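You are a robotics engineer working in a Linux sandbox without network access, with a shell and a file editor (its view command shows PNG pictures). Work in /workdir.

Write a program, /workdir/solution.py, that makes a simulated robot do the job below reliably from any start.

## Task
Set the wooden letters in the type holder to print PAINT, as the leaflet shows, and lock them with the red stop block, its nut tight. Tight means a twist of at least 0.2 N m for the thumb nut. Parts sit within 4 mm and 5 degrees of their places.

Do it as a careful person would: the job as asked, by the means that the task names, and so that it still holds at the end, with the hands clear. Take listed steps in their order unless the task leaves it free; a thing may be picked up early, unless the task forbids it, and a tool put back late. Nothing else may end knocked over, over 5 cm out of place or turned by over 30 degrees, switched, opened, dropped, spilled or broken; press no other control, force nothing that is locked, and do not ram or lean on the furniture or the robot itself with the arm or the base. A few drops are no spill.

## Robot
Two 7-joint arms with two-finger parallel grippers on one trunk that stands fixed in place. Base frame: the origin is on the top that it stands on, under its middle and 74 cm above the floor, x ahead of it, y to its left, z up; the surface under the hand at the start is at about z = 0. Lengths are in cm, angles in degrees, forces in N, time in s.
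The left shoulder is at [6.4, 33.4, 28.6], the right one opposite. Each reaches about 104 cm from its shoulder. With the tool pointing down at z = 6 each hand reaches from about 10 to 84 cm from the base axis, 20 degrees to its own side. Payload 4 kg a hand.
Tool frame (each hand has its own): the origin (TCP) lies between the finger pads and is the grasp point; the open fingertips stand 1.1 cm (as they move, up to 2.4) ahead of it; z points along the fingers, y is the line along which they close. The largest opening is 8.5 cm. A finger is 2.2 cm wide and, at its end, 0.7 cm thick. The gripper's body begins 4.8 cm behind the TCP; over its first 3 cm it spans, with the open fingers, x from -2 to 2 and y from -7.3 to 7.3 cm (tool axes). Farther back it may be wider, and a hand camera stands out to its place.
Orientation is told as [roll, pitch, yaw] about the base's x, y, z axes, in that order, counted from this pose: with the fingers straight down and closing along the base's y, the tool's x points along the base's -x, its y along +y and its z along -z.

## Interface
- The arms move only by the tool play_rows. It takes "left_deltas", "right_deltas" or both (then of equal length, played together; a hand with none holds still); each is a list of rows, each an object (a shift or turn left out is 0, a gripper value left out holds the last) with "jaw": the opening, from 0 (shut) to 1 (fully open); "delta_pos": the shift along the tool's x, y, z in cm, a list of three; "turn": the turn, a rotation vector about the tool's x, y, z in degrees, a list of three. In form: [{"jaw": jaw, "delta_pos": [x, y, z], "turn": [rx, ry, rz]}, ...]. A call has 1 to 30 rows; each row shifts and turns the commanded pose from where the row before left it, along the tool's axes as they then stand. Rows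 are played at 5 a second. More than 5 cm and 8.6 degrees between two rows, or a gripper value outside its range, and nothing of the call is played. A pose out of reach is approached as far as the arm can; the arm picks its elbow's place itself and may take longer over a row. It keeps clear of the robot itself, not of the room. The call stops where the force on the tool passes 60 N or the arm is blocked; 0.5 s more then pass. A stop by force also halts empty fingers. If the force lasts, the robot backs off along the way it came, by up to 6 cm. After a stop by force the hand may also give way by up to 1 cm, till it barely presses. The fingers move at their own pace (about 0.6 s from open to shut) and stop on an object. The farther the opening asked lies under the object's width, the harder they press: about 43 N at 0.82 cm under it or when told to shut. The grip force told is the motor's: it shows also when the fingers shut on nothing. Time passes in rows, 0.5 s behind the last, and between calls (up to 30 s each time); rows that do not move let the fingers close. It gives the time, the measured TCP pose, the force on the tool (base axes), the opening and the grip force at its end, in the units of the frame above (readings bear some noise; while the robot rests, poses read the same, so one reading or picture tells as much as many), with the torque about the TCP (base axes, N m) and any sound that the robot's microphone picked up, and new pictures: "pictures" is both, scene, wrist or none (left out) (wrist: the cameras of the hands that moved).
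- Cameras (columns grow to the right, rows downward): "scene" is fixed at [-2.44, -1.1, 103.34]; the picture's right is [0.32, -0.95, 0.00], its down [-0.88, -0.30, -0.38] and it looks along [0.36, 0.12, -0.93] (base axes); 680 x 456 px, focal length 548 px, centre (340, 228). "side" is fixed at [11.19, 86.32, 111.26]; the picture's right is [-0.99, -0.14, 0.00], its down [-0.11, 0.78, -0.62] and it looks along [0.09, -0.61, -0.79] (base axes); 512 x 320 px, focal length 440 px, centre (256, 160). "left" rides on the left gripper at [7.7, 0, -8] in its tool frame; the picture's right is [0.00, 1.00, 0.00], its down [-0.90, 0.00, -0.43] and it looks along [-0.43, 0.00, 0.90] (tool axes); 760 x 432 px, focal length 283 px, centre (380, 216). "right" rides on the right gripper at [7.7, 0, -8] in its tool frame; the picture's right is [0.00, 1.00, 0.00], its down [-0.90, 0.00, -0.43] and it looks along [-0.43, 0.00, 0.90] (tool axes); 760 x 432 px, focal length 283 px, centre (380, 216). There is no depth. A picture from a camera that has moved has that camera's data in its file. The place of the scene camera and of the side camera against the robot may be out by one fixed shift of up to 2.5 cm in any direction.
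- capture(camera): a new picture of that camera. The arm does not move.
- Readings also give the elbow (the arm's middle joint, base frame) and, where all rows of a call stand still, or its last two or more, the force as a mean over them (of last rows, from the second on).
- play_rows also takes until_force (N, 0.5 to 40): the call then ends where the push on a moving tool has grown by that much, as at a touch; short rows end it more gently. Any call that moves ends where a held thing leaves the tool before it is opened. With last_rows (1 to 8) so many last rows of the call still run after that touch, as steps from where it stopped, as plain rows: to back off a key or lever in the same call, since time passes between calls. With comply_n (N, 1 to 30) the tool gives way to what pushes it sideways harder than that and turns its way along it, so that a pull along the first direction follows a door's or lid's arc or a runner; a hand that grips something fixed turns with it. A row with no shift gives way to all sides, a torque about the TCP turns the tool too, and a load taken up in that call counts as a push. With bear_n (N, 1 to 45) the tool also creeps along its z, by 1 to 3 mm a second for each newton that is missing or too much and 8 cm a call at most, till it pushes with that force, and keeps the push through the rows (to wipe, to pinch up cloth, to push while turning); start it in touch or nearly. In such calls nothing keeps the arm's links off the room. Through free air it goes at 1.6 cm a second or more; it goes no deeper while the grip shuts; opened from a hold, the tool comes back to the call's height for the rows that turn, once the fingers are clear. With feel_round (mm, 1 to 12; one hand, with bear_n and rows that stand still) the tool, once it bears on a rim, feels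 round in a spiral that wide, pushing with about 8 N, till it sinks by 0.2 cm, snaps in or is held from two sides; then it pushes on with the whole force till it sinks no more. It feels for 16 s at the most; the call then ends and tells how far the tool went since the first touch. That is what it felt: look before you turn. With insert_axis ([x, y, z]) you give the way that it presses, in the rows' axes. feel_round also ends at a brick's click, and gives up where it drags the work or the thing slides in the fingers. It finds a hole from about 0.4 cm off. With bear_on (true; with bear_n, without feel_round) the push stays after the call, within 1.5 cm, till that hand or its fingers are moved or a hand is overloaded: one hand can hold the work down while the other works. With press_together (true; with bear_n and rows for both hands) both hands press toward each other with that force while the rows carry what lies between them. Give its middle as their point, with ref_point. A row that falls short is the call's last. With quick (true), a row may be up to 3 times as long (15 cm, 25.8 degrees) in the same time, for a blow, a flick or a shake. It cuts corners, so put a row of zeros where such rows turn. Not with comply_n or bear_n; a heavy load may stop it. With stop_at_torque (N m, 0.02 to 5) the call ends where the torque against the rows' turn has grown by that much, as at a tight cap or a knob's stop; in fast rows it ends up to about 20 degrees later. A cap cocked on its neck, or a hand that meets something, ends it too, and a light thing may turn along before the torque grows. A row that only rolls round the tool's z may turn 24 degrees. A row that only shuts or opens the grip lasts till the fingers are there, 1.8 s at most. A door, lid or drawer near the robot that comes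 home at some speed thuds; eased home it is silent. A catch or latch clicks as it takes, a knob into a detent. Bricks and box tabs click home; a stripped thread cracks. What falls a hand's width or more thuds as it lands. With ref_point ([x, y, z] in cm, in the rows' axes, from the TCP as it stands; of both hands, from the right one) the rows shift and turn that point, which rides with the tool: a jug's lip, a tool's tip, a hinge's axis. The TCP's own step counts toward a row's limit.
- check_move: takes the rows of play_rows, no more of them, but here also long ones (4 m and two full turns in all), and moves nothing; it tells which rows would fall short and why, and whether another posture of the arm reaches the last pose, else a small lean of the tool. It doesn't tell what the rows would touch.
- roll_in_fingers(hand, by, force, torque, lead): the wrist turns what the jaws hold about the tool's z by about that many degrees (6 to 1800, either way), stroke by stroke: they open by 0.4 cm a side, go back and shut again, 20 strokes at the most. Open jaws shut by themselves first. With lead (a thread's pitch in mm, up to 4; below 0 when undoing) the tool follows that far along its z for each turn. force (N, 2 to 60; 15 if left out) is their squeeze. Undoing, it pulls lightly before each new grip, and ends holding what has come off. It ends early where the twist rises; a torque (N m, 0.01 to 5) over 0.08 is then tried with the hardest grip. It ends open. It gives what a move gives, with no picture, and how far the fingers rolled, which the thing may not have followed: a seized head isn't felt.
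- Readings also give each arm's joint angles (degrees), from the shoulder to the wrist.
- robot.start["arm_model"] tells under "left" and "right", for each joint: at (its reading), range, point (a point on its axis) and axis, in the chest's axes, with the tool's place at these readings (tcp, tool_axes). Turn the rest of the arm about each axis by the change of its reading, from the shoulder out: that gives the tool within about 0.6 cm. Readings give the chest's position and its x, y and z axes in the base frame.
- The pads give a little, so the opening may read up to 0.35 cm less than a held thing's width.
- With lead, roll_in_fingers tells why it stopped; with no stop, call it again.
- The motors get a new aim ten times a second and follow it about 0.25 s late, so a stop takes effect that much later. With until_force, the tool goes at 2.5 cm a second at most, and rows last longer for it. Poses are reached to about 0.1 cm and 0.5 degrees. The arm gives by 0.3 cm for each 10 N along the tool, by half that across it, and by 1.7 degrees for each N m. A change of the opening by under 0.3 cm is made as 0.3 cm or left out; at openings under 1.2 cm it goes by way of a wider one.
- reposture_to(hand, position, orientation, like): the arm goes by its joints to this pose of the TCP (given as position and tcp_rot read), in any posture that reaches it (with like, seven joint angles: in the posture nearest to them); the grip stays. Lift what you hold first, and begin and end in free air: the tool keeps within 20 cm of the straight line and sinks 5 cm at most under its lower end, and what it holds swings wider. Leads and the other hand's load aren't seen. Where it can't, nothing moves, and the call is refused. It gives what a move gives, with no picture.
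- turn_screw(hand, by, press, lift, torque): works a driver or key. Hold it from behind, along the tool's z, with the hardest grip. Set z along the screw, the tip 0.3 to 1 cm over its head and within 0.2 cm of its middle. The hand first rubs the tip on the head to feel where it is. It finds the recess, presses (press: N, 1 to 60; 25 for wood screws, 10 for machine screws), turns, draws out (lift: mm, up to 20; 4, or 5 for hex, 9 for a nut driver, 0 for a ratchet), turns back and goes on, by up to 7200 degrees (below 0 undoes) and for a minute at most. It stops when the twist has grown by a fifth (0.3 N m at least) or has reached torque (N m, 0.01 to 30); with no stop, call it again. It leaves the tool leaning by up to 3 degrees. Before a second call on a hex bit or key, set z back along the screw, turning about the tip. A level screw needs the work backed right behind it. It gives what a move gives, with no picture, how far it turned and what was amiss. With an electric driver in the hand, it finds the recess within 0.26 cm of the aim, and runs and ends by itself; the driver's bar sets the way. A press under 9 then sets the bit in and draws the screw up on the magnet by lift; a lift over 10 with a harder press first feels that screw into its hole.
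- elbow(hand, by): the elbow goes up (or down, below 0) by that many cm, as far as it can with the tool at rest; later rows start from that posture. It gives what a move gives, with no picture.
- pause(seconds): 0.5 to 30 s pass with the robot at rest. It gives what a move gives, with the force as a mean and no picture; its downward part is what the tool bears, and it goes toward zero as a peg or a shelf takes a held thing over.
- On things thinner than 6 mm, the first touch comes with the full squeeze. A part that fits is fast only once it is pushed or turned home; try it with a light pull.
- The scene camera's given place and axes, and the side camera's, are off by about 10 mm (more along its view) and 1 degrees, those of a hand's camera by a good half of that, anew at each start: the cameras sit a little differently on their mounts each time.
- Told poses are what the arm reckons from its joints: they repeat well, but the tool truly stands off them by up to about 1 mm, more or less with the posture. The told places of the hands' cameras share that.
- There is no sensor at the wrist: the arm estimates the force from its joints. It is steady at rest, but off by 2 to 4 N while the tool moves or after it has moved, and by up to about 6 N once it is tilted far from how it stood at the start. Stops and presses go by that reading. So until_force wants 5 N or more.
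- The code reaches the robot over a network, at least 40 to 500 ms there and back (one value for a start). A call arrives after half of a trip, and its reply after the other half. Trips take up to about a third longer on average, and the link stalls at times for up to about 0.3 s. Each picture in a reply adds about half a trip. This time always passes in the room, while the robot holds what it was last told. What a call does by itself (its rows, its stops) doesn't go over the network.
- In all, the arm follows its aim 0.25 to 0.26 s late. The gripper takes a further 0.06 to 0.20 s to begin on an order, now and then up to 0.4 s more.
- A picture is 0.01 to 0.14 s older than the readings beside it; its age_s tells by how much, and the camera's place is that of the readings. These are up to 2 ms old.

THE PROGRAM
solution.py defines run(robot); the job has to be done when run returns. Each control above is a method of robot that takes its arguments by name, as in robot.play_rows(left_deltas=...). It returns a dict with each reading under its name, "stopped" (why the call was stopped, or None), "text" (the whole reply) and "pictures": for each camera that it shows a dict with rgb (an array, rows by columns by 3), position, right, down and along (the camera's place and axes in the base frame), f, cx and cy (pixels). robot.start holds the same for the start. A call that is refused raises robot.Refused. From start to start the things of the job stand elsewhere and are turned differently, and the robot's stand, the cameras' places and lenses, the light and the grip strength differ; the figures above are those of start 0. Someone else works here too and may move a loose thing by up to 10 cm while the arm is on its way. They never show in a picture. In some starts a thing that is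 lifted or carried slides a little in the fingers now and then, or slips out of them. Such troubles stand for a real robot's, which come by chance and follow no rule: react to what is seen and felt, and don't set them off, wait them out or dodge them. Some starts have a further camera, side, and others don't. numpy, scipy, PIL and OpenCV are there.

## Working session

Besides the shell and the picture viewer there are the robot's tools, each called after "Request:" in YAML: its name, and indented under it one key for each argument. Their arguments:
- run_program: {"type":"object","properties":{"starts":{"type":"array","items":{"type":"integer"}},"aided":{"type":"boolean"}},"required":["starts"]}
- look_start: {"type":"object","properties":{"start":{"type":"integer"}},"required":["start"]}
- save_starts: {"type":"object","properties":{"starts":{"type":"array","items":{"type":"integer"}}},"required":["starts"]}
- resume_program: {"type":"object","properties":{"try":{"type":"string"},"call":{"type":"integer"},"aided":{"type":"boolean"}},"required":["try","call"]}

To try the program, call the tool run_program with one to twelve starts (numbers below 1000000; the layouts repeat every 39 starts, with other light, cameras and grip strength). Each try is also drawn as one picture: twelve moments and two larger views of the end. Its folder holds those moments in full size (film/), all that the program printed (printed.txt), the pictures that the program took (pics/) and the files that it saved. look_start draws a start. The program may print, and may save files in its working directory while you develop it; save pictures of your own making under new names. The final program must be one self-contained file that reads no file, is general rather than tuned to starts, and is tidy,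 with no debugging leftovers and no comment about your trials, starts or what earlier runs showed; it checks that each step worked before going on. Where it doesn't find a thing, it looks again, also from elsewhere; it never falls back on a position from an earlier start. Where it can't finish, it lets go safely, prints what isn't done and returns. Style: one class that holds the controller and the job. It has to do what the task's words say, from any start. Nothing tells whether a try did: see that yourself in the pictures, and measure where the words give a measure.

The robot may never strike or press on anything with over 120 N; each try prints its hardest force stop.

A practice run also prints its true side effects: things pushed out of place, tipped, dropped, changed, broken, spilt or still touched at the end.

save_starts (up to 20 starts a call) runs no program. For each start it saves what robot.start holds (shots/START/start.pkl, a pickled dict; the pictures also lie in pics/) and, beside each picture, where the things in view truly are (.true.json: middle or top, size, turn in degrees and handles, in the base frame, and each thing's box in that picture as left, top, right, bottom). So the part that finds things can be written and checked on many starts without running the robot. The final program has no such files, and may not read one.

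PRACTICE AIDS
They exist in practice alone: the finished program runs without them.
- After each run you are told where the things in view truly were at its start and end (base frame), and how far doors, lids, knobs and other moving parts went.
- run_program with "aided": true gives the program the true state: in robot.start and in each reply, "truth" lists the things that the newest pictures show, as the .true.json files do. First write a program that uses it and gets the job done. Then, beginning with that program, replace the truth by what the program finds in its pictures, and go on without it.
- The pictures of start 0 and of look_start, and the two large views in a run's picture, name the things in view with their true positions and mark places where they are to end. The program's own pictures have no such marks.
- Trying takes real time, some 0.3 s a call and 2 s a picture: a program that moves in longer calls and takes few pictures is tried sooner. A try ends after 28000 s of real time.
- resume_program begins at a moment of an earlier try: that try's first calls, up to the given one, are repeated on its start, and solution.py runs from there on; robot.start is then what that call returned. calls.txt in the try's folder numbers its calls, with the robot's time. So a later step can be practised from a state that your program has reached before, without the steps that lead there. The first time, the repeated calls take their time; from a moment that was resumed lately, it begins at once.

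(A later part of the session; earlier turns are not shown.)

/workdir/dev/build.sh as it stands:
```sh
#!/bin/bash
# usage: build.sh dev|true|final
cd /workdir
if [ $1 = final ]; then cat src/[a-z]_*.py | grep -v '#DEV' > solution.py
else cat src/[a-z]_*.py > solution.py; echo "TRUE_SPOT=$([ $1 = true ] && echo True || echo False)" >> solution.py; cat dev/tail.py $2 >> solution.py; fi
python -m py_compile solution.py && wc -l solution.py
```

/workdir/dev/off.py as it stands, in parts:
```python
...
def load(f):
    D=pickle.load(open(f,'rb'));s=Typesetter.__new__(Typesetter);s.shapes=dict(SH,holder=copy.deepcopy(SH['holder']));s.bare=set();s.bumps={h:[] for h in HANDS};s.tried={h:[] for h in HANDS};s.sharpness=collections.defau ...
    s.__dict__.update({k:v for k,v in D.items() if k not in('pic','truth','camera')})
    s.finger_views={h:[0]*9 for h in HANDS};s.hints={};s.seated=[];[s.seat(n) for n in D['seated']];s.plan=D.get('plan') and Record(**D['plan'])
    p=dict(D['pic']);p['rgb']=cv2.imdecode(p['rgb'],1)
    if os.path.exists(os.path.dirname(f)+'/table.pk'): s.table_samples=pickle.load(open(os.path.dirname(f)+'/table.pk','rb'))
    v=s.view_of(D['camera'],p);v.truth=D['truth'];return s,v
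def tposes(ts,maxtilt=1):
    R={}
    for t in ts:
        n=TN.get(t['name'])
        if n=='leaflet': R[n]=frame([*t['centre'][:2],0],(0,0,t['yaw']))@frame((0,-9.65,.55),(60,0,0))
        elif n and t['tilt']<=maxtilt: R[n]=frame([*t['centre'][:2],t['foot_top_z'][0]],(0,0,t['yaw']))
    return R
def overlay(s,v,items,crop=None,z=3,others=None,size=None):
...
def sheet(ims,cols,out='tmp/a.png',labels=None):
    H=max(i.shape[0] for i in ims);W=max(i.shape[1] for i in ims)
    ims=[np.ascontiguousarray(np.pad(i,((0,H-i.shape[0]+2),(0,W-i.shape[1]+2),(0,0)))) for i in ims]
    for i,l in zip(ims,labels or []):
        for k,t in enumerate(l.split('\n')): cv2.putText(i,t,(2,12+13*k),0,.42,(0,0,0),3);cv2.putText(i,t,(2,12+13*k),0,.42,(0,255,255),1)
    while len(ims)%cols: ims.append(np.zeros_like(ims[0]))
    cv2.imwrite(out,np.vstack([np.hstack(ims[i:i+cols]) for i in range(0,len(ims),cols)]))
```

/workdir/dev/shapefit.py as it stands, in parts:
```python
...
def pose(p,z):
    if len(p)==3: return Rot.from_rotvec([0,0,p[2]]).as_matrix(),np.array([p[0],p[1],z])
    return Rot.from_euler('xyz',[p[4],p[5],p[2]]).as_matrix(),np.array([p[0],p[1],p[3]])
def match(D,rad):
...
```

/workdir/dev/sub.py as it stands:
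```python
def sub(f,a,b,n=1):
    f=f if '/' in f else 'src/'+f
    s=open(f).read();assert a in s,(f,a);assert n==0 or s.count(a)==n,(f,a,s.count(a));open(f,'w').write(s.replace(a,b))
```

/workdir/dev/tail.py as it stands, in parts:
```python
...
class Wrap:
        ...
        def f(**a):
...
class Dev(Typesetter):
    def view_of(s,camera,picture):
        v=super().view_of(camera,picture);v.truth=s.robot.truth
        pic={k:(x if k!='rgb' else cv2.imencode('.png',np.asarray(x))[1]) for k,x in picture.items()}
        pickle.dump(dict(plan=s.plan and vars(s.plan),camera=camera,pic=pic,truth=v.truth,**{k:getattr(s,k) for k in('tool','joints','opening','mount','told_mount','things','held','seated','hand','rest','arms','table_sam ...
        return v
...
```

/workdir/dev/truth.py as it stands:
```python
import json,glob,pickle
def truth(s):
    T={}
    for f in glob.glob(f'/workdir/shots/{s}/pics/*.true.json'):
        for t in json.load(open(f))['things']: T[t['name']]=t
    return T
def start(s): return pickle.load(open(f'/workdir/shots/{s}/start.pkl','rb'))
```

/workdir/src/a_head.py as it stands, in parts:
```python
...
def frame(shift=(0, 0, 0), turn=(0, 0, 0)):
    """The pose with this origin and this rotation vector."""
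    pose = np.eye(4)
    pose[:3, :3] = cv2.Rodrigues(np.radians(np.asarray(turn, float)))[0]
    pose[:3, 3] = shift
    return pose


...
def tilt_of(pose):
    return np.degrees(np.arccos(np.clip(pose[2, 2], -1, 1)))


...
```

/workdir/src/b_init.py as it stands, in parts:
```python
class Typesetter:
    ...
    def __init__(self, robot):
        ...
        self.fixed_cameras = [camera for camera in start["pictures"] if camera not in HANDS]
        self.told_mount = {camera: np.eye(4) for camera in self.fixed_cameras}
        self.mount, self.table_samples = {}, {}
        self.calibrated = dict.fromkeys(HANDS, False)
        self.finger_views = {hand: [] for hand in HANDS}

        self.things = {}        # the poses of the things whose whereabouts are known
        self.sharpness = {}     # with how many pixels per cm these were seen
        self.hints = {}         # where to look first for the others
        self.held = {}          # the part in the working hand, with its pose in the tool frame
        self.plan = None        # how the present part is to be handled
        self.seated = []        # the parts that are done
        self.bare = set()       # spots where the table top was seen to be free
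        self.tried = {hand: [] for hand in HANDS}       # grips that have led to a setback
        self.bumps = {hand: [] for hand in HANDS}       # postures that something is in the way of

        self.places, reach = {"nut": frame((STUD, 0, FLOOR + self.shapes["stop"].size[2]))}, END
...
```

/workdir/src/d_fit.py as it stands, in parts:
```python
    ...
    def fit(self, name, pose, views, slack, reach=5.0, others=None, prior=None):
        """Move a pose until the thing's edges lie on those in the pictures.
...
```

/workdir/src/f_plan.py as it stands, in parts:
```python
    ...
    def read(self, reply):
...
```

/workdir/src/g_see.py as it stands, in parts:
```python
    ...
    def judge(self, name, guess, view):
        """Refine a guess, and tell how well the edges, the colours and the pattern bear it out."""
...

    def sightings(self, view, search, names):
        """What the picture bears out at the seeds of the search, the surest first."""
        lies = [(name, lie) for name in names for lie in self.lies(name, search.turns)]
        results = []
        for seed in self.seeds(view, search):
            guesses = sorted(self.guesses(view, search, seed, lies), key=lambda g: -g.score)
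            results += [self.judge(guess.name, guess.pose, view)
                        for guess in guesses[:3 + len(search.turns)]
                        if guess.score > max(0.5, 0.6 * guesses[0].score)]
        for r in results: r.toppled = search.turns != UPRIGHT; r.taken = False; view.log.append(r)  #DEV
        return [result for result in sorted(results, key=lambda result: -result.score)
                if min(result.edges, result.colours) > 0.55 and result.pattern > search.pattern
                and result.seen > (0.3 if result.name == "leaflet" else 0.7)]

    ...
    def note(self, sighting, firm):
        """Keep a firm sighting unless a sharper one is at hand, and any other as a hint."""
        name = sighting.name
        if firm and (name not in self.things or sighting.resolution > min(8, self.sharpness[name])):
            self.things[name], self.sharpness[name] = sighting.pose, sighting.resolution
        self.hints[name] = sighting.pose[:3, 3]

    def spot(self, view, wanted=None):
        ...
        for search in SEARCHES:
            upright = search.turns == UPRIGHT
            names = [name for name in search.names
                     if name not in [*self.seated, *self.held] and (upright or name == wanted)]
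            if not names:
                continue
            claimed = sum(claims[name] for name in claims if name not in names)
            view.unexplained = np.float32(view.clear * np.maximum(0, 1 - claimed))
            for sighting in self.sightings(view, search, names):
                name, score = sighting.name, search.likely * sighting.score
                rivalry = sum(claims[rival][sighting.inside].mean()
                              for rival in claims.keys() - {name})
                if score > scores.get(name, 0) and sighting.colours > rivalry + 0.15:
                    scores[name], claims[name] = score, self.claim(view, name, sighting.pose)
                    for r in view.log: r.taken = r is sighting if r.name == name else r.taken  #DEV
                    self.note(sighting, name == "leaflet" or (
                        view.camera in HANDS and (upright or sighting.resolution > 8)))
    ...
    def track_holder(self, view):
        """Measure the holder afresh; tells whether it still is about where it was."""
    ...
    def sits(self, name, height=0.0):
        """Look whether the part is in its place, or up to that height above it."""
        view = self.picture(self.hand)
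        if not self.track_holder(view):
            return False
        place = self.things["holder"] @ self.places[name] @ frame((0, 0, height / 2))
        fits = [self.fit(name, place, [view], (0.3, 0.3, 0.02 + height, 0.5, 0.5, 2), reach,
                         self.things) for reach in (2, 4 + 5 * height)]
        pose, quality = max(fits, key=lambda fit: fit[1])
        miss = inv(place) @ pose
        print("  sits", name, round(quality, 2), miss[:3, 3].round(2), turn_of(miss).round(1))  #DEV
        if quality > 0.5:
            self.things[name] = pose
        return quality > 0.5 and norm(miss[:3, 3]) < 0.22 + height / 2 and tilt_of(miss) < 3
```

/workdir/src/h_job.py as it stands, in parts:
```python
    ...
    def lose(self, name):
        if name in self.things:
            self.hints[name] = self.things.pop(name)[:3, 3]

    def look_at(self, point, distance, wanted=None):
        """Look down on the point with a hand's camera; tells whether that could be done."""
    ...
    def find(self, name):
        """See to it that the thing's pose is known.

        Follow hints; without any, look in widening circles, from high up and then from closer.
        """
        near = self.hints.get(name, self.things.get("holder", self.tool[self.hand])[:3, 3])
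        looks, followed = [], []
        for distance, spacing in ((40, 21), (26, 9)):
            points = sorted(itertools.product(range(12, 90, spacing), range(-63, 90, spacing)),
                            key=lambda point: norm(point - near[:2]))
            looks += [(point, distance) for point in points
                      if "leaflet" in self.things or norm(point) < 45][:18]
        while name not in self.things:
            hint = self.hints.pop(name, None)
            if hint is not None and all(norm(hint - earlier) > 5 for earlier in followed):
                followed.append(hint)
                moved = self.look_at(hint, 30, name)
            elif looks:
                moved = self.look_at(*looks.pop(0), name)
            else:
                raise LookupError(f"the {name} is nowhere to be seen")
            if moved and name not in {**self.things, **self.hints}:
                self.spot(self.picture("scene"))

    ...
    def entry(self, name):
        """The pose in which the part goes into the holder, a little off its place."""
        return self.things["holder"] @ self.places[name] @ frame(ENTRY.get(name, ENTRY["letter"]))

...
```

View /workdir/tmp/a.png

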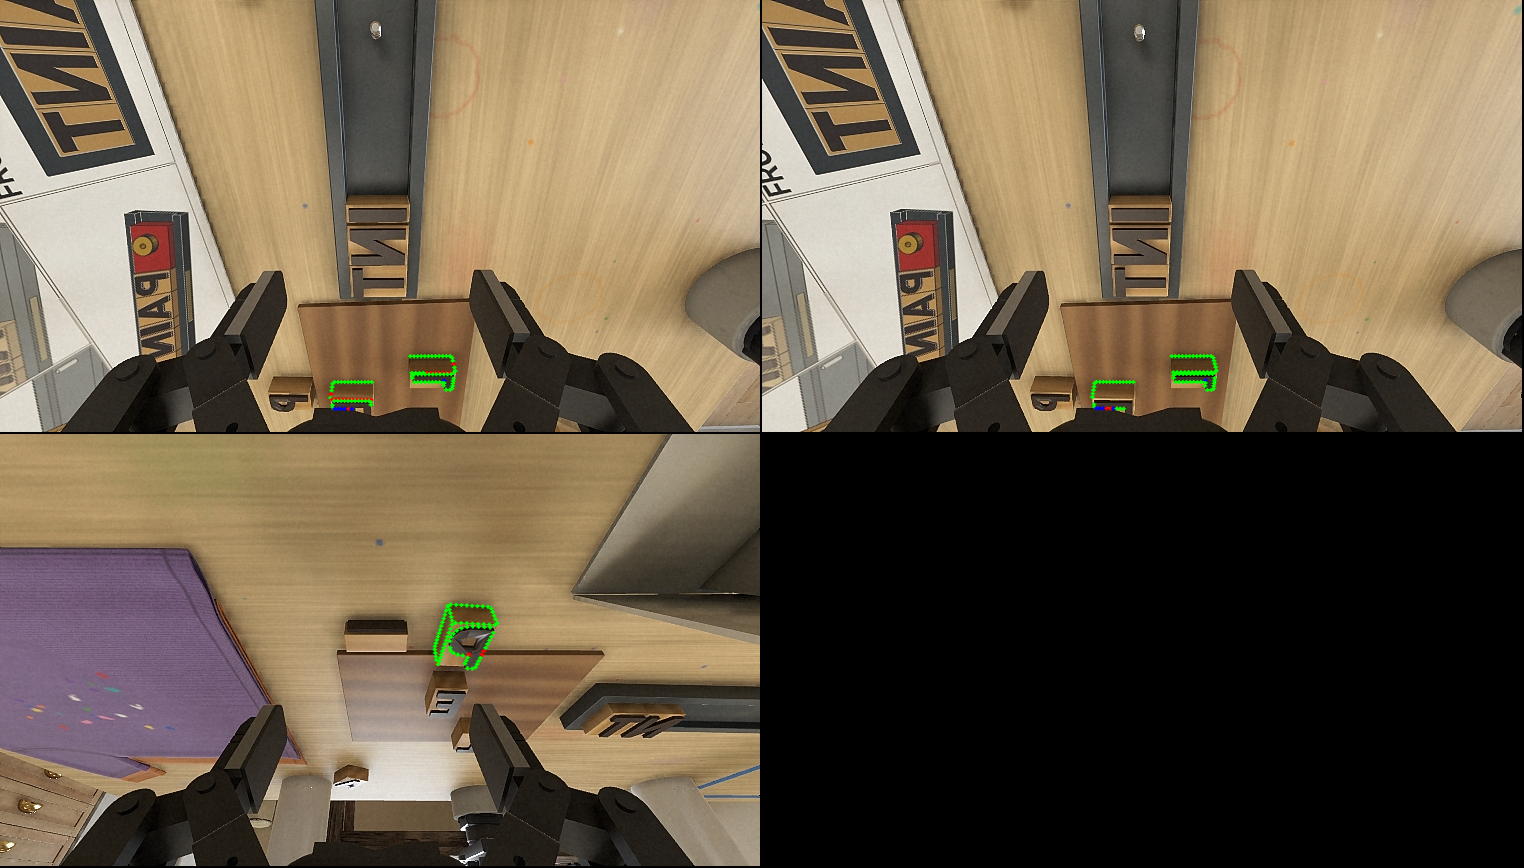

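```bash
cd /workdir && cat > tmp/e.py <<'E'
exec(open('dev/sub.py').read())
sub('g_see.py','''    def sightings(self, view, search, names):
        """What the picture bears out at the seeds of the search, the surest first."""
        lies = [(name, lie) for name in names for lie in self.lies(name, search.turns)]
        results = []
''','''    def sightings(self, view, search, names, wanted):
        """What the picture bears out, at the seeds or where the wanted thing was; surest first."""
        lies = [(name, lie) for name in names for lie in self.lies(name, search.turns)]
        results, hint = [], self.hints.get(wanted)
        if hint is not None and any(name == wanted and abs(tilt_of(lie) - tilt_of(hint)) < 15
                                    for name, (lie, _) in lies):
            results.append(self.judge(wanted, hint, view))
''')
sub('g_see.py','self.sightings(view, search, names):','self.sightings(view, search, names, wanted):')
sub('g_see.py','self.hints[name] = sighting.pose[:3, 3]','self.hints[name] = sighting.pose')
sub('h_job.py','self.hints[name] = self.things.pop(name)[:3, 3]','self.hints[name] = self.things.pop(name)')
sub('h_job.py','''        near = self.hints.get(name, self.things.get("holder", self.tool[self.hand])[:3, 3])
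        looks, followed = [], []
''','''        def hinted():
            return name in self.hints and all(norm(self.hints[name][:3, 3] - point) > 5
                                              for point in followed)

        near = self.hints.get(name, self.things.get("holder", self.tool[self.hand]))[:2, 3]
        looks, followed = [], []
''')
sub('h_job.py','norm(point - near[:2])','norm(point - near)')
sub('h_job.py','''            hint = self.hints.pop(name, None)
            if hint is not None and all(norm(hint - earlier) > 5 for earlier in followed):
                followed.append(hint)
                moved = self.look_at(hint, 30, name)
''','''            if hinted():
                followed.append(self.hints[name][:3, 3])
                moved = self.look_at(followed[-1], 30, name)
''')
sub('h_job.py','if moved and name not in {**self.things, **self.hints}:','if moved and name not in self.things and not hinted():')
sub('b_init.py','# where to look first for the others','# the last or likely poses of the others')
E
python tmp/e.py; grep -n "hints" dev/*.py | cut -c1-160
cat > tmp/t.py <<'E'
exec(open('dev/off.py').read())
import re
for run in (28,31,32,33):
    L=open(f'runs/019_start{run}/log.txt').read().split('\n')
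    for i,l in enumerate(L):
        m=re.match(r'#(\d+) tighten/sits/picture (\w+)',l)
        if not m: continue
        s,v=load(f'runs/019_start{run}/v{int(m[1]):03d}_{m[2]}.pkl')
        import io,contextlib
        with contextlib.redirect_stdout(io.StringIO()): s.track_holder(v)
        place=s.things['holder']@s.places['nut']@frame((0,0,.3));T=tposes(v.truth,9)
        o=f"{run} {m[1]} true dz {T['nut'][2,3]-3.0:.2f} studerr {(T['nut']-place)[:2,3]} "
        for lat in (.3,.03,.01):
            fits=[s.fit('nut',place,[v],(lat,lat,.62,.5,.5,2),r,s.things) for r in (2,7)]
            p,q=max(fits,key=lambda f:f[1]);o+=f"| {q:.2f} {(inv(place)@p)[:3,3]} err {norm((p-T['nut'])[:2,3]):.2f}"
        print(o)
E
python tmp/t.py
```

```text
dev/off.py:13:    s.finger_views={h:[0]*9 for h in HANDS};s.hints={};s.seated=[];[s.seat(n) for n in D['seated']];s.plan=D.get('plan') and Record(**D['plan'])
28 174 true dz 0.00 studerr [ 0.14 -0.05] | 0.80 [ 0.03  0.12 -0.15] err 0.04| 0.85 [ 0.    0.01 -0.01] err 0.14| 0.84 [ 0.  0. -0.] err 0.15
28 178 true dz -0.20 studerr [ 0.14 -0.03] | 0.79 [ 0.03  0.16 -0.45] err 0.03| 0.81 [ 0.    0.01 -0.25] err 0.14| 0.81 [ 0.    0.   -0.25] err 0.15
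31 160 true dz 0.00 studerr [0.01 0.11] | 0.84 [ 0.09  0.   -0.05] err 0.19| 0.85 [ 0.   -0.01  0.05] err 0.11| 0.85 [ 0.   -0.    0.05] err 0.11
31 164 true dz -0.20 studerr [0.01 0.12] | 0.78 [ 0.06  0.01 -0.25] err 0.17| 0.83 [ 0.   -0.   -0.18] err 0.12| 0.83 [ 0.    0.   -0.18] err 0.12
31 168 true dz -0.30 studerr [0.05 0.12] | 0.85 [ 0.12  0.01 -0.45] err 0.24| 0.84 [ 0.   -0.01 -0.29] err 0.13| 0.85 [ 0.   -0.   -0.29] err 0.13
31 183 true dz -0.30 studerr [0.04 0.17] | 0.85 [ 0.03 -0.02 -0.31] err 0.21| 0.85 [ 0.   -0.01 -0.29] err 0.18| 0.81 [ 0.   -0.   -0.29] err 0.17
31 187 true dz -0.30 studerr [-0.06  0.14] | 0.89 [ 0.01 -0.03 -0.3 ] err 0.16| 0.89 [ 0.01 -0.01 -0.32] err 0.16| 0.87 [ 0.   -0.   -0.32] err 0.16
31 191 true dz -0.30 studerr [0.05 0.06] | 0.83 [-0.   -0.03 -0.3 ] err 0.10| 0.83 [ 0.   -0.01 -0.33] err 0.09| 0.83 [ 0.   -0.   -0.33] err 0.08
32 166 true dz 0.00 studerr [-0.11 -0.04] | 0.92 [ 0.16  0.02 -0.2 ] err 0.17| 0.92 [ 0.01 -0.01  0.  ] err 0.10| 0.90 [ 0.   -0.    0.01] err 0.11
32 170 true dz -0.20 studerr [-0.1  -0.01] | 0.86 [ 0.08  0.01 -0.31] err 0.12| 0.85 [ 0.   -0.   -0.21] err 0.10| 0.85 [ 0.   -0.   -0.21] err 0.10
32 174 true dz -0.30 studerr [-0.04 -0.05] | 0.87 [-0.02  0.15 -0.51] err 0.19| 0.79 [ 0.    0.01 -0.33] err 0.06| 0.79 [ 0.    0.   -0.33] err 0.06
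32 186 true dz -0.30 studerr [-0.04 -0.07] | 0.82 [-0.    0.12 -0.48] err 0.17| 0.78 [ 0.    0.01 -0.34] err 0.08| 0.78 [ 0.    0.   -0.34] err 0.08
33 156 true dz 0.00 studerr [0.   0.13] | 0.80 [ 0.12 -0.   -0.11] err 0.25| 0.80 [0.01 0.   0.03] err 0.14| 0.80 [0.   0.   0.04] err 0.13
33 160 true dz -0.20 studerr [-0.    0.15] | 0.79 [ 0.11 -0.   -0.34] err 0.26| 0.78 [ 0.01  0.   -0.22] err 0.15| 0.78 [ 0.    0.   -0.21] err 0.15
```

```bash
cd /workdir && cat > tmp/e.py <<'E'
exec(open('dev/sub.py').read())
sub('g_see.py','''        fits = [self.fit(name, place, [view], (0.3, 0.3, 0.02 + height, 0.5, 0.5, 2), reach,
                         self.things) for reach in (2, 4 + 5 * height)]
''','''        slack = (0.04, 0.04, height) if height else (0.3, 0.3, 0.02)
        fits = [self.fit(name, place, [view], (*slack, 0.5, 0.5, 2), reach, self.things)
                for reach in (2, 4 + 5 * height)]
''')
sub('g_see.py','or up to that height above it','or up to that height straight above it')
sub('dev/tail.py',"'sharpness','bare','tried')","'sharpness','bare','tried','hints')")
sub('dev/off.py',"s.hints={};s.seated","s.hints=D.get('hints',{});s.seated")
E
python tmp/e.py; dev/build.sh dev
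```

```text
1472 solution.py
```

Request:
run_program:
  starts: [30,34,35,36,37,38]
  aided: true

```text
start 30: the program ran to its end; ended at 520 s after 168 calls; force stops 0; side effects: none; picture: runs/020_start30/film.png
truly, at the start (base frame, cm): type holder middle [35.0, -16.5, 1.7], turned -90.0 degrees; letter t block middle [18.9, 2.2, 1.2], turned -100.0 degrees; letter n block middle [42.6, 20.8, 1.8], turned -33.0 degrees; letter i block middle [43.5, -4.0, 1.2], turned -85.0 degrees; letter a block middle [43.9, -23.7, 1.2], turned 64.0 degrees; letter p block middle [36.0, 1.6, 1.8], turned -162.0 degrees; stop block middle [23.0, -22.8, 0.9], turned 45.0 degrees; thumb nut middle [51.0, -47.3, 0.7], turned 71.0 degrees; poster type leaflet middle [59.7, -16.1, 13.3], turned -90.0 degrees; letter e block middle [39.4, 13.1, 1.8], turned -93.0 degrees; stop block board middle [33.1, -44.3, 0.3], turned -85.0 degrees; letter board middle [35.0, 11.5, 0.3], turned -90.0 degrees; letter l block middle [30.5, 8.9, 1.8], turned -92.0 degrees
truly, at the end (base frame, cm): type holder middle [35.1, -16.5, 1.7], turned -90.0 degrees; letter t block middle [35.1, -7.2, 2.1], turned -90.0 degrees; letter n block middle [35.0, -10.8, 2.1], turned -90.0 degrees; letter i block middle [35.0, -13.4, 2.1], turned -90.0 degrees; letter a block middle [35.0, -16.1, 2.1], turned -90.0 degrees; letter p block middle [35.0, -19.7, 2.1], turned -90.0 degrees; stop block middle [35.1, -24.3, 1.8], turned -90.0 degrees; thumb nut middle [35.1, -25.3, 3.4], turned 84.0 degrees; poster type leaflet middle [59.7, -16.1, 13.3], turned -90.0 degrees; stop block board middle [33.1, -44.3, 0.3], turned -85.0 degrees; letter e block middle [39.4,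 13.1, 1.8], turned -93.0 degrees; letter board middle [35.0, 11.5, 0.3], turned -90.0 degrees; letter l block middle [30.5, 8.9, 1.8], turned -92.0 degrees
PAINT is set and locked. cpu 82

start 34: the program ran to its end; ended at 529 s after 165 calls; force stops 0; side effects: none; picture: runs/020_start34/film.png
truly, at the start (base frame, cm): type holder middle [36.6, -5.4, 1.7], turned -88.0 degrees; letter t block middle [44.6, 5.6, 1.2], turned -167.0 degrees; letter n block middle [37.0, 33.9, 1.6], turned -43.0 degrees; letter i block middle [40.6, 15.9, 1.8], turned 73.0 degrees; letter a block middle [50.5, 24.8, 1.2], turned 169.0 degrees; letter p block middle [14.0, 9.6, 1.2], turned -161.0 degrees; stop block middle [23.0, -10.0, 0.9], turned -80.0 degrees; thumb nut middle [29.2, -18.8, 0.7], turned -162.0 degrees; letter e block middle [39.4, 23.1, 1.8], turned -93.0 degrees; poster type leaflet middle [59.9, -8.8, 13.3], turned -86.0 degrees; letter board middle [35.0, 21.5, 0.3], turned -90.0 degrees; letter l block middle [30.5, 18.9, 1.8], turned -92.0 degrees; stop block board middle [34.3, -33.6, 0.3], turned -101.0 degrees; purple painting shirt middle [37.0, 64.1, 0.6], its own corners (two of the hem, then the upper outer ends) [[20.3, 41.0, 0.8], [53.6, 41.0, 0.3], [62.1, 75.5, 0.3], [11.8, 75.5, 0.8]], the middle of its top edge [37.0, 84.4, 0.6], 100% lying open; orange painting shirt middle [33.0, 64.1, 0.2], its own corners (two of the hem, then the upper outer ends) [[16.3, 41.0, 0.2], [49.6, 41.0, 0.2], [58.2, 75.6, 0.2], [7.7, 75.6, 0.3]], the middle of its top edge [33.0, 84.4, 0.2], 100% lying open
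truly, at the end (base frame, cm): type holder middle [36.3, -5.4, 1.7], turned -87.0 degrees; letter t block middle [35.8, 3.9, 2.1], turned -87.0 degrees; letter n block middle [36.0, 0.4, 2.1], turned -87.0 degrees; letter i block middle [36.2, -2.2, 2.1], turned 93.0 degrees; letter a block middle [36.3, -5.0, 2.1], turned -87.0 degrees; letter p block middle [36.5, -8.6, 2.1], turned -87.0 degrees; stop block middle [36.8, -13.2, 1.8], turned -87.0 degrees; thumb nut middle [36.8, -14.2, 3.4], turned -144.0 degrees; purple painting shirt middle [37.0, 64.1, 0.6], its own corners (two of the hem, then the upper outer ends) [[20.3, 41.0, 0.8], [53.6, 41.0, 0.3], [62.1, 75.5, 0.3], [11.8, 75.5, 0.8]], the middle of its top edge [37.0, 84.4, 0.6], 100% lying open; orange painting shirt middle [33.0, 64.1, 0.2], its own corners (two of the hem, then the upper outer ends) [[16.3, 41.0, 0.2], [49.6, 41.0, 0.2], [58.2, 75.6, 0.2], [7.7, 75.6, 0.3]], the middle of its top edge [33.0, 84.4, 0.2], 100% lying open; stop block board middle [34.3, -33.6, 0.3], turned -101.0 degrees; letter e block middle [39.4, 23.1, 1.8], turned -93.0 degrees; pink rag middle [25.9, -79.7, 1.8], its own corners [[25.6, -83.3, 0.1], [30.3, -71.7, 0.3], [28.6, -74.4, 2.5], [19.4, -90.8, 0.1]], 29% lying open; letter board middle [35.0, 21.5, 0.3], turned -90.0 degrees
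PAINT is set and locked. cpu 72

start 35: the program ran to its end; ended at 485 s after 164 calls; force stops 0; side effects: none; picture: runs/020_start35/film.png
truly, at the start (base frame, cm): type holder middle [36.9, 1.8, 1.7], turned -85.0 degrees; letter t block middle [20.1, 18.6, 1.2], turned -137.0 degrees; letter n block middle [12.4, 20.5, 1.2], turned 52.0 degrees; letter i block middle [34.2, 48.0, 1.2], turned 71.0 degrees; letter a block middle [21.3, 10.0, 1.2], turned -176.0 degrees; letter p block middle [54.6, 33.4, 1.2], turned -54.0 degrees; stop block middle [23.6, -19.8, 0.9], turned -113.0 degrees; thumb nut middle [18.9, -2.2, 0.7], turned -69.0 degrees; letter e block middle [39.4, 33.1, 1.8], turned -93.0 degrees; poster type leaflet middle [58.1, 1.5, 13.3], turned -93.0 degrees; letter board middle [35.0, 31.5, 0.3], turned -90.0 degrees; letter l block middle [30.5, 28.9, 1.8], turned -92.0 degrees; stop block board middle [35.2, -23.8, 0.3], turned -98.0 degrees
truly, at the end (base frame, cm): type holder middle [36.9, 1.8, 1.7], turned -85.0 degrees; letter t block middle [36.1, 11.0, 2.1], turned -85.0 degrees; letter n block middle [36.4, 7.5, 2.1], turned -85.0 degrees; letter i block middle [36.6, 4.9, 2.1], turned -85.0 degrees; letter a block middle [36.9, 2.2, 2.1], turned -85.0 degrees; letter p block middle [37.1, -1.4, 2.1], turned -85.0 degrees; stop block middle [37.5, -6.0, 1.8], turned -85.0 degrees; thumb nut middle [37.6, -7.0, 3.4], turned -58.0 degrees; letter e block middle [39.4, 33.1, 1.8], turned -93.0 degrees; pink rag middle [25.9, -69.7, 1.8], its own corners [[25.5, -73.4, 0.1], [30.3, -61.7, 0.3], [28.6, -64.4, 2.5], [19.4, -80.8, 0.1]], 29% lying open; letter board middle [35.0, 31.5, 0.3], turned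 -90.0 degrees; letter l block middle [30.5, 28.9, 1.8], turned -92.0 degrees; purple painting shirt middle [37.0, 74.1, 0.6], its own corners (two of the hem, then the upper outer ends) [[20.3, 51.0, 0.8], [53.6, 51.0, 0.3], [62.2, 85.5, 0.3], [11.8, 85.5, 0.8]], the middle of its top edge [37.0, 94.4, 0.6], 100% lying open; orange painting shirt middle [33.0, 74.1, 0.2], its own corners (two of the hem, then the upper outer ends) [[16.3, 51.0, 0.2], [49.7, 51.0, 0.2], [58.2, 85.6, 0.2], [7.8, 85.6, 0.3]], the middle of its top edge [33.0, 94.4, 0.2], 100% lying open; stop block board middle [35.2, -23.8, 0.3], turned -98.0 degrees
PAINT is set and locked. cpu 78

start 36: the program ran to its end; ended at 580 s after 210 calls; force stops 0; side effects: none; picture: runs/020_start36/film.png
truly, at the start (base frame, cm): type holder middle [33.1, -6.6, 1.7], turned -90.0 degrees; letter t block middle [27.4, 27.9, 1.8], turned 45.0 degrees; letter n block middle [54.8, 22.4, 1.2], turned 101.0 degrees; letter i block middle [46.9, 20.9, 1.2], turned -152.0 degrees; letter a block middle [20.3, 3.3, 1.2], turned -96.0 degrees; letter p block middle [41.6, -5.5, 1.2], turned 178.0 degrees; stop block middle [20.6, -16.1, 0.9], turned -124.0 degrees; thumb nut middle [44.6, -14.7, 0.7], turned 24.0 degrees; poster type leaflet middle [60.1, -5.4, 13.3], turned -92.0 degrees; letter e block middle [39.4, 23.1, 1.8], turned -93.0 degrees; letter board middle [35.0, 21.5, 0.3], turned -90.0 degrees; letter l block middle [30.5, 18.9, 1.8], turned -92.0 degrees; stop block board middle [33.9, -33.8, 0.3], turned -68.0 degrees
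truly, at the end (base frame, cm): type holder middle [33.1, -6.2, 1.7], turned -90.0 degrees; letter t block middle [33.1, 3.1, 2.1], turned -90.0 degrees; letter n block middle [33.1, -0.5, 2.1], turned 90.0 degrees; letter i block middle [33.1, -3.1, 2.1], turned 90.0 degrees; letter a block middle [33.1, -5.8, 2.1], turned -90.0 degrees; letter p block middle [33.0, -9.4, 2.1], turned -90.0 degrees; stop block middle [33.0, -14.1, 1.8], turned -90.0 degrees; thumb nut middle [32.5, -19.7, 1.3], turned -65.0 degrees; purple painting shirt middle [37.0, 64.1, 0.6], its own corners (two of the hem, then the upper outer ends) [[20.3, 41.0, 0.8], [53.6, 41.0, 0.3], [62.1, 75.5, 0.3], [11.8, 75.5, 0.8]], the middle of its top edge [37.0, 84.4, 0.6], 100% lying open; orange painting shirt middle [33.0, 64.1, 0.2], its own corners (two of the hem, then the upper outer ends) [[16.3, 41.0, 0.2], [49.6, 41.0, 0.2], [58.2, 75.6, 0.2], [7.7, 75.6, 0.3]], the middle of its top edge [33.0, 84.4, 0.2], 100% lying open; stop block board middle [34.0, -34.0, 0.3], turned -69.0 degrees; letter e block middle [39.4, 23.1, 1.8], turned -93.0 degrees; pink rag middle [25.9, -79.7, 1.8], its own corners [[25.6, -83.3, 0.1], [30.3, -71.7, 0.3], [28.6, -74.4, 2.5], [19.4, -90.8, 0.1]], 29% lying open; letter board middle [35.0, 21.5, 0.3], turned -90.0 degrees
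A is no longer where it was | nut didn't come tight | Setback: there is no way to grip the nut | Setback: there is no way to grip the nut | Setback: there is no way to grip the nut | Setback: there is no way to grip the nut | Setback: there is no way to grip the nut | Setback: there is no way to grip the nut | Setback: there is no way to grip the nut | Setback: there is no way to grip the nut | Setback: there is no way to grip the nut | Setback: there is no way to grip the nut | Setback: there is no way to grip the nut | Not done: nut not in place, the type isn't locked. cpu 243

start 37: the program ran to its end; ended at 557 s after 180 calls; force stops 0; side effects: none; picture: runs/020_start37/film.png
truly, at the start (base frame, cm): type holder middle [34.7, -7.2, 1.7], turned -90.0 degrees; letter t block middle [15.7, 37.3, 1.2], turned 6.0 degrees; letter n block middle [38.3, 32.6, 1.6], turned -48.0 degrees; letter i block middle [53.3, 29.2, 1.2], turned -83.0 degrees; letter a block middle [46.2, -1.8, 1.2], turned -32.0 degrees; letter p block middle [44.6, -10.6, 1.2], turned 15.0 degrees; stop block middle [24.2, -28.7, 0.9], turned -79.0 degrees; thumb nut middle [45.6, -34.5, 0.7], turned 8.0 degrees; letter e block middle [39.9, 21.5, 1.8], turned -91.0 degrees; poster type leaflet middle [60.9, -4.5, 13.3], turned -89.0 degrees; letter l block middle [31.2, 17.0, 1.8], turned -90.0 degrees; letter board middle [35.6, 19.7, 0.3], turned -88.0 degrees; stop block board middle [35.4, -33.6, 0.3], turned -95.0 degrees
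truly, at the end (base frame, cm): type holder middle [34.7, -7.2, 1.7], turned -90.0 degrees; letter t block middle [34.7, 2.1, 2.1], turned -90.0 degrees; letter n block middle [34.7, -1.5, 2.1], turned -90.0 degrees; letter i block middle [34.7, -4.1, 2.1], turned -90.0 degrees; letter a block middle [34.7, -6.8, 2.1], turned -90.0 degrees; letter p block middle [34.7, -10.5, 2.1], turned -90.0 degrees; stop block middle [34.7, -15.1, 1.8], turned -90.0 degrees; thumb nut middle [34.7, -16.0, 3.4], turned -5.0 degrees; purple painting shirt middle [37.0, 64.1, 0.6], its own corners (two of the hem, then the upper outer ends) [[20.3, 41.0, 0.8], [53.6, 41.0, 0.3], [62.1, 75.5, 0.3], [11.8, 75.5, 0.8]], the middle of its top edge [37.0, 84.4, 0.6], 100% lying open; orange painting shirt middle [33.0, 64.1, 0.2], its own corners (two of the hem, then the upper outer ends) [[16.3, 41.0, 0.2], [49.6, 41.0, 0.2], [58.2, 75.6, 0.2], [7.7, 75.6, 0.3]], the middle of its top edge [33.0, 84.4, 0.2], 100% lying open; stop block board middle [35.4, -33.6, 0.3], turned -95.0 degrees; letter e block middle [39.9, 21.5, 1.8], turned -91.0 degrees; pink rag middle [25.9, -79.7, 1.8], its own corners [[25.6, -83.3, 0.1], [30.3, -71.7, 0.3], [28.6, -74.4, 2.5], [19.4, -90.8, 0.1]], 29% lying open
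PAINT is set and locked. cpu 82

start 38: the program ran to its end; ended at 814 s after 195 calls; force stops 0; side effects: none; picture: runs/020_start38/film.png
truly, at the start (base frame, cm): type holder middle [35.0, -6.5, 1.7], turned -90.0 degrees; letter t block middle [43.7, 29.4, 1.8], turned -32.0 degrees; letter n block middle [28.8, 34.6, 1.6], turned -30.0 degrees; letter i block middle [25.8, -6.8, 1.2], turned -50.0 degrees; letter a block middle [22.4, 5.1, 1.2], turned 173.0 degrees; letter p block middle [37.5, 12.6, 1.8], turned 90.0 degrees; stop block middle [42.3, -29.0, 0.9], turned -121.0 degrees; thumb nut middle [44.7, -17.2, 0.7], turned 167.0 degrees; letter e block middle [39.4, 23.1, 1.8], turned -93.0 degrees; poster type leaflet middle [60.4, -7.4, 13.3], turned -91.0 degrees; letter board middle [35.0, 21.5, 0.3], turned -90.0 degrees; letter l block middle [30.5, 18.9, 1.8], turned -92.0 degrees; stop block board middle [32.7, -33.2, 0.3], turned -84.0 degrees
truly, at the end (base frame, cm): type holder middle [35.2, -6.0, 1.7], turned -89.0 degrees; letter t block middle [35.0, 3.3, 2.1], turned -89.0 degrees; letter n block middle [35.1, -0.2, 2.1], turned -89.0 degrees; letter i block middle [35.1, -2.8, 2.1], turned -89.0 degrees; letter a block middle [35.1, -5.6, 2.1], turned -89.0 degrees; letter p block middle [35.2, -9.2, 2.1], turned -89.0 degrees; stop block middle [35.3, -13.8, 1.8], turned -89.0 degrees; thumb nut middle [35.3, -14.8, 3.4], turned -160.0 degrees; purple painting shirt middle [37.0, 64.1, 0.6], its own corners (two of the hem, then the upper outer ends) [[20.3, 41.0, 0.8], [53.6, 41.0, 0.3], [62.2, 75.5, 0.3], [11.8, 75.5, 0.8]], the middle of its top edge [37.0, 84.4, 0.6], 100% lying open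; orange painting shirt middle [33.0, 64.1, 0.2], its own corners (two of the hem, then the upper outer ends) [[16.3, 41.0, 0.2], [49.7, 41.0, 0.2], [58.2, 75.6, 0.2], [7.8, 75.6, 0.3]], the middle of its top edge [33.0, 84.4, 0.2], 100% lying open; stop block board middle [32.7, -33.2, 0.3], turned -84.0 degrees; letter e block middle [39.4, 23.1, 1.8], turned -93.0 degrees; pink rag middle [25.9, -79.7, 1.8], its own corners [[25.5, -83.4, 0.1], [30.3, -71.7, 0.3], [28.6, -74.4, 2.5], [19.4, -90.8, 0.1]], 29% lying open; letter board middle [35.0, 21.5, 0.3], turned -90.0 degrees
A isn't properly in the fingers | nut didn't come tight | PAINT is set and locked. cpu 88
```

```bash
cd /workdir; cat > dev/n.sh <<'E'
#!/bin/bash
# usage: n.sh RUNDIR PATTERN COUNT : compact log from the first match on
f=runs/$1/log.txt; n=$(grep -n "$2" $f | head -1 | cut -d: -f1); tail -n +$n $f | grep -v "picture\|set_jaws" | sed 's/ F \[[^]]*\]//; s/np.float64//; s/the twist at the wrist rose to the/ /' | cut -c1-${4:-175} | head -$3
E
chmod +x dev/n.sh; dev/n.sh 020_start36 "plan nut" 36; echo; grep "tighten [lr]\|sits nut\|Setb" runs/020_start38/log.txt | sed 's/ F \[[^]]*\]//' | cut -c1-200
```

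```text
  plan nut 1.8 s ('left', 398, (2.6), False)
#170 approach/travel/swing l 377.4 [44.79, -14.85, 11.72] [0.7, -0.6, 88.2] w 5.77 [50, 52, -1, 61, 1, 68, 40] 
  spot nut 2.2 s leaflet: nut:0.2 missed ['holder', 'L', 'E']
  plan nut 1.8 s ('left', 336, (2.6), False)
#174 straddle/glide l 385.4 [44.52, -14.6, 5.96] [-0.2, -1.3, 88.2] w 3.56  
  close nut 0.9 [ 44.57 -14.38  -0.37] 0.0 [-0.07  0.03 -0.23] [-0.1 -1.2 -0. ]
#176 straddle/glide l 386.4 [44.63, -14.46, 4.77] [0.3, 0.1, 88.1] w 3.56  
#177 straddle/glide l 388.8 [44.53, -14.36, 2.46] [-0.1, 0.0, 88.1] w 3.56  
#179 take/rise/glide l 391.9 [44.48, -14.4, 7.92] [-0.1, 0.0, 88.1] w 2.6  
#180 carry/travel/swing l 393.8 [33.04, -14.69, 10.55] [0.1, -0.3, 89.7] w 2.6 [60, 44, -1, 81, 1, 56, 29] 
  held nut 0.92 [ 0.01 -0.01  0.08] [-0.  -0.5 -0. ]
  holder 0.9 [-0.   -0.01  0.01] [0.1 0.  0.1]
#182 start_nut/lower/glide l 396.2 [33.13, -14.83, 7.26] [0.1, 0.3, 90.1] w 2.6  
  held nut 0.92 [-0.04 -0.01  0.05] [-0.  -0.3 -0. ]
  holder 0.89 [ 0.    0.   -0.01] [ 0.1 -0.  -0.1]
#184 start_nut/glide l 398.3 [33.14, -14.85, 6.62] [-0.4, 0.4, 90.6] w 2.6  
#185 start_nut/glide l 400.5 [32.95, -14.7, 5.84] [0.2, 0.8, 90.1] w 2.55  
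#186 tighten l 435.5 [32.33, -15.33, 6.07] [0.4, 0.9, 99.3] w 0.0 [58, 47, -6, 83, 5, 49, 16] fingers rolled: 350.0 | strokes: 3 | stopped: the grip shut on nothing
#188 release/withdraw/glide l 438.3 [32.33, -15.23, 13.15] [0.4, 1.0, 99.4] w 3.28  
Setback: the nut didn't come tight
  plan nut 1.9 s ('left', 283, (2.6), False)
#189 approach/travel/swing l 441.8 [33.0, -14.73, 14.76] [0.3, 0.1, 90.0] w 3.28 [61, 40, 1, 78, -1, 62, 31] 
  spot nut 1.3 s holder:0.2 nut:0.3/t89 missed ['leaflet', 'L', 'E']
  plan nut 3.6 s ('right', 1171, (1.3999999999999992), [20.0, -6.0, 1.3])
#192 travel/travel/swing l 451.2 [50.82, 20.82, 25.36] [0.4, 0.3, 150.1] w 8.53 [15, 24, 1, 87, -1, 70, 16] 
#193 travel/travel/swing l 453.9 [37.17, 50.98, 32.93] [0.2, -0.1, -149.8] w 8.53 [-28, 7, 3, 95, -1, 78, 1] 
#194 approach/travel/swing r 457.4 [34.28, -22.75, 11.54] [1.7, -21.8, 115.1] w 5.67 [-11, 25, -14, 123, -20, 44, -52] 
  spot nut 1.4 s holder:0.2 nut:0.2/t91 missed ['leaflet', 'E', 'L']
  plan nut 3.9 s ('right', 1299, (1.400000000000001), [20.0, -6.0, 1.3])
#197 approach/travel/swing r 473.4 [35.36, -25.62, 9.53] [0.5, 41.0, -63.6] w 8.48 [-47, 50, -46, 115, -1, 50, 123] 
  spot nut 1.1 s holder:0.2 nut:0.1/t91 missed ['leaflet', 'E']
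  plan nut 6.9 s None
Setback: there is no way to grip the nut
#199 look_at/travel/swing r 484.6 [33.04, -23.05, 20.41] [-0.4, 25.3, -90.1] w 8.48 [-20, 7, -15, 127, -30, 53, 116] 
  spot nut 1.6 s leaflet: holder:0.1 nut:0.1/t87 missed ['E']
  plan nut 6.7 s None

Setback: the A isn't properly in the fingers
#161 tighten r 397.3 [35.06, -15.28, 5.85] [-0.5, 0.6, -10.2] w 3.84 [71, 41, 58, 126, -53, 44, -166] fingers rolled: 1000.0 | strokes: 6
  sits nut 0.88 [-0.    0.01 -0.02] [-0.1  0.   0. ]
#164 tighten r 470.3 [35.02, -15.33, 5.67] [-0.1, 0.0, -10.5] w 3.84 [70, 40, 57, 127, -54, 42, -167] fingers rolled: 900.0 | strokes: 6
  sits nut 0.84 [ 0.    0.01 -0.24] [-0.1  0.   0. ]
#167 tighten r 549.4 [34.23, -15.14, 5.22] [-0.1, -0.6, -162.4] w 3.88 [53, 32, 29, 127, -33, 29, 19] fingers rolled: 476.0 | strokes: 8
Setback: the nut didn't come tight
#181 tighten r 647.9 [35.47, -14.6, 6.17] [-1.6, 3.4, -9.8] w 3.88 [68, 41, 55, 122, -47, 47, -172] fingers rolled: 910.0 | strokes: 6
  sits nut 0.84 [-0.    0.01 -0.32] [-0.1 -0.  -0. ]
#184 tighten r 717.6 [35.28, -14.78, 5.57] [-0.5, 0.0, -171.1] w 3.96 [32, 30, 1, 125, -2, 25, -20] fingers rolled: 314.0 | strokes: 7
  sits nut 0.9 [ 0.   -0.   -0.34] [0. 0. 0.]
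#187 tighten r 781.2 [35.3, -14.81, 5.82] [-0.5, 0.1, -46.7] w 3.88 [76, 97, 119, 126, -78, 117, -176] fingers rolled: 380.0 | strokes: 7
  sits nut 0.89 [ 0.01  0.   -0.32] [-0.   0.1 -0. ]
#190 tighten r 804.1 [35.31, -14.87, 5.61] [0.0, -0.2, 120.4] w 3.88 [76, 47, 68, 126, -61, 51, -29] fingers rolled: 11.0 | strokes: 2 | stopped: the twist at the wrist rose to the torque asked for
  sits nut 0.9 [-0.01 -0.   -0.  ] [-0.  0. -0.]
```

```bash
cd /workdir && grep -n "^#18[3-6]" runs/020_start36/log.txt | cut -c1-200; cat > tmp/t.py <<'E'
exec(open('dev/off.py').read())
ims=[]
for f in ('181_left','183_left','191_left','198_right'):
    s,v=load(f'runs/020_start36/v{f}.pkl')
    print(f,s.tool[v.camera][:3,3],[(t['name'],t['centre'],t['yaw'],t['tilt'],t['foot_top_z']) for t in v.truth if t['name'] in('thumb nut','type holder','stop block')])
    it=[('holder',s.things['holder'])]+[(n,s.tool[s.hand]@p) for n,p in s.held.items()]
    print([(n,p[:3,3]) for n,p in it],s.entry('nut')[:3,3])
    ims.append(overlay(s,v,it,z=2)[100:760,400:1120])
sheet(ims,2)
E
python tmp/t.py
```

```text
278:#183 lower/aim/picture left
281:#184 start_nut/glide l 398.3 [33.14, -14.85, 6.62] [-0.4, 0.4, 90.6] F [1.5, 1.2, -0.9] w 2.6  
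282:#185 start_nut/glide l 400.5 [32.95, -14.7, 5.84] [0.2, 0.8, 90.1] F [-0.5, 2.2, 0.5] w 2.55  
283:#186 tighten l 435.5 [32.33, -15.33, 6.07] [0.4, 0.9, 99.3] F [0.2, 0.0, 0.4] w 0.0 [58, 47, -6, 83, 5, 49, 16] fingers rolled: 350.0 | strokes: 3 | stopped: the grip shut on nothing
181_left [ 33.05 -14.56  10.55] [('type holder', [33.1, -6.1, 1.7], -90.0, 0, [0.0, 3.4]), ('stop block', [33.1, -13.9, 1.8], -90.0, 0, [0.9, 2.7]), ('thumb nut', [33.1, -15.0, 8.8], 26.0, 1, [8.0, 9.5])]
[('holder', array([33.09, -5.91, -0.02])), ('nut', array([ 33.05, -14.55,   7.68]))] [ 33.09 -14.72   3.27]
183_left [ 33.13 -14.69   7.25] [('type holder', [33.1, -6.1, 1.7], -90.0, 0, [0.0, 3.4]), ('stop block', [33.1, -13.9, 1.8], -90.0, 0, [0.9, 2.7]), ('thumb nut', [33.2, -15.2, 5.5], 26.0, 1, [4.8, 6.2])]
[('holder', array([33.08, -5.91, -0.01])), ('nut', array([ 33.14, -14.73,   4.31]))] [ 33.1  -14.72   3.26]
191_left [ 33.04 -14.59  14.72] [('type holder', [33.1, -6.2, 1.7], -90.0, 0, [0.0, 3.4]), ('stop block', [33.0, -14.1, 1.8], -90.0, 0, [0.9, 2.7]), ('thumb nut', [32.5, -19.7, 1.3], -65.0, 90, [-0.3, 2.9])]
[('holder', array([33.08, -5.92, -0.02]))] [ 33.09 -14.74   3.23]
198_right [ 35.42 -25.72   9.52] [('type holder', [33.1, -6.2, 1.7], -90.0, 0, [0.0, 3.4]), ('stop block', [33.0, -14.1, 1.8], -90.0, 0, [0.9, 2.7]), ('thumb nut', [32.5, -19.7, 1.3], -65.0, 90, [-0.3, 2.9])]
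[('holder', array([33.01, -6.01, -0.09]))] [ 33.02 -14.83   3.15]
```

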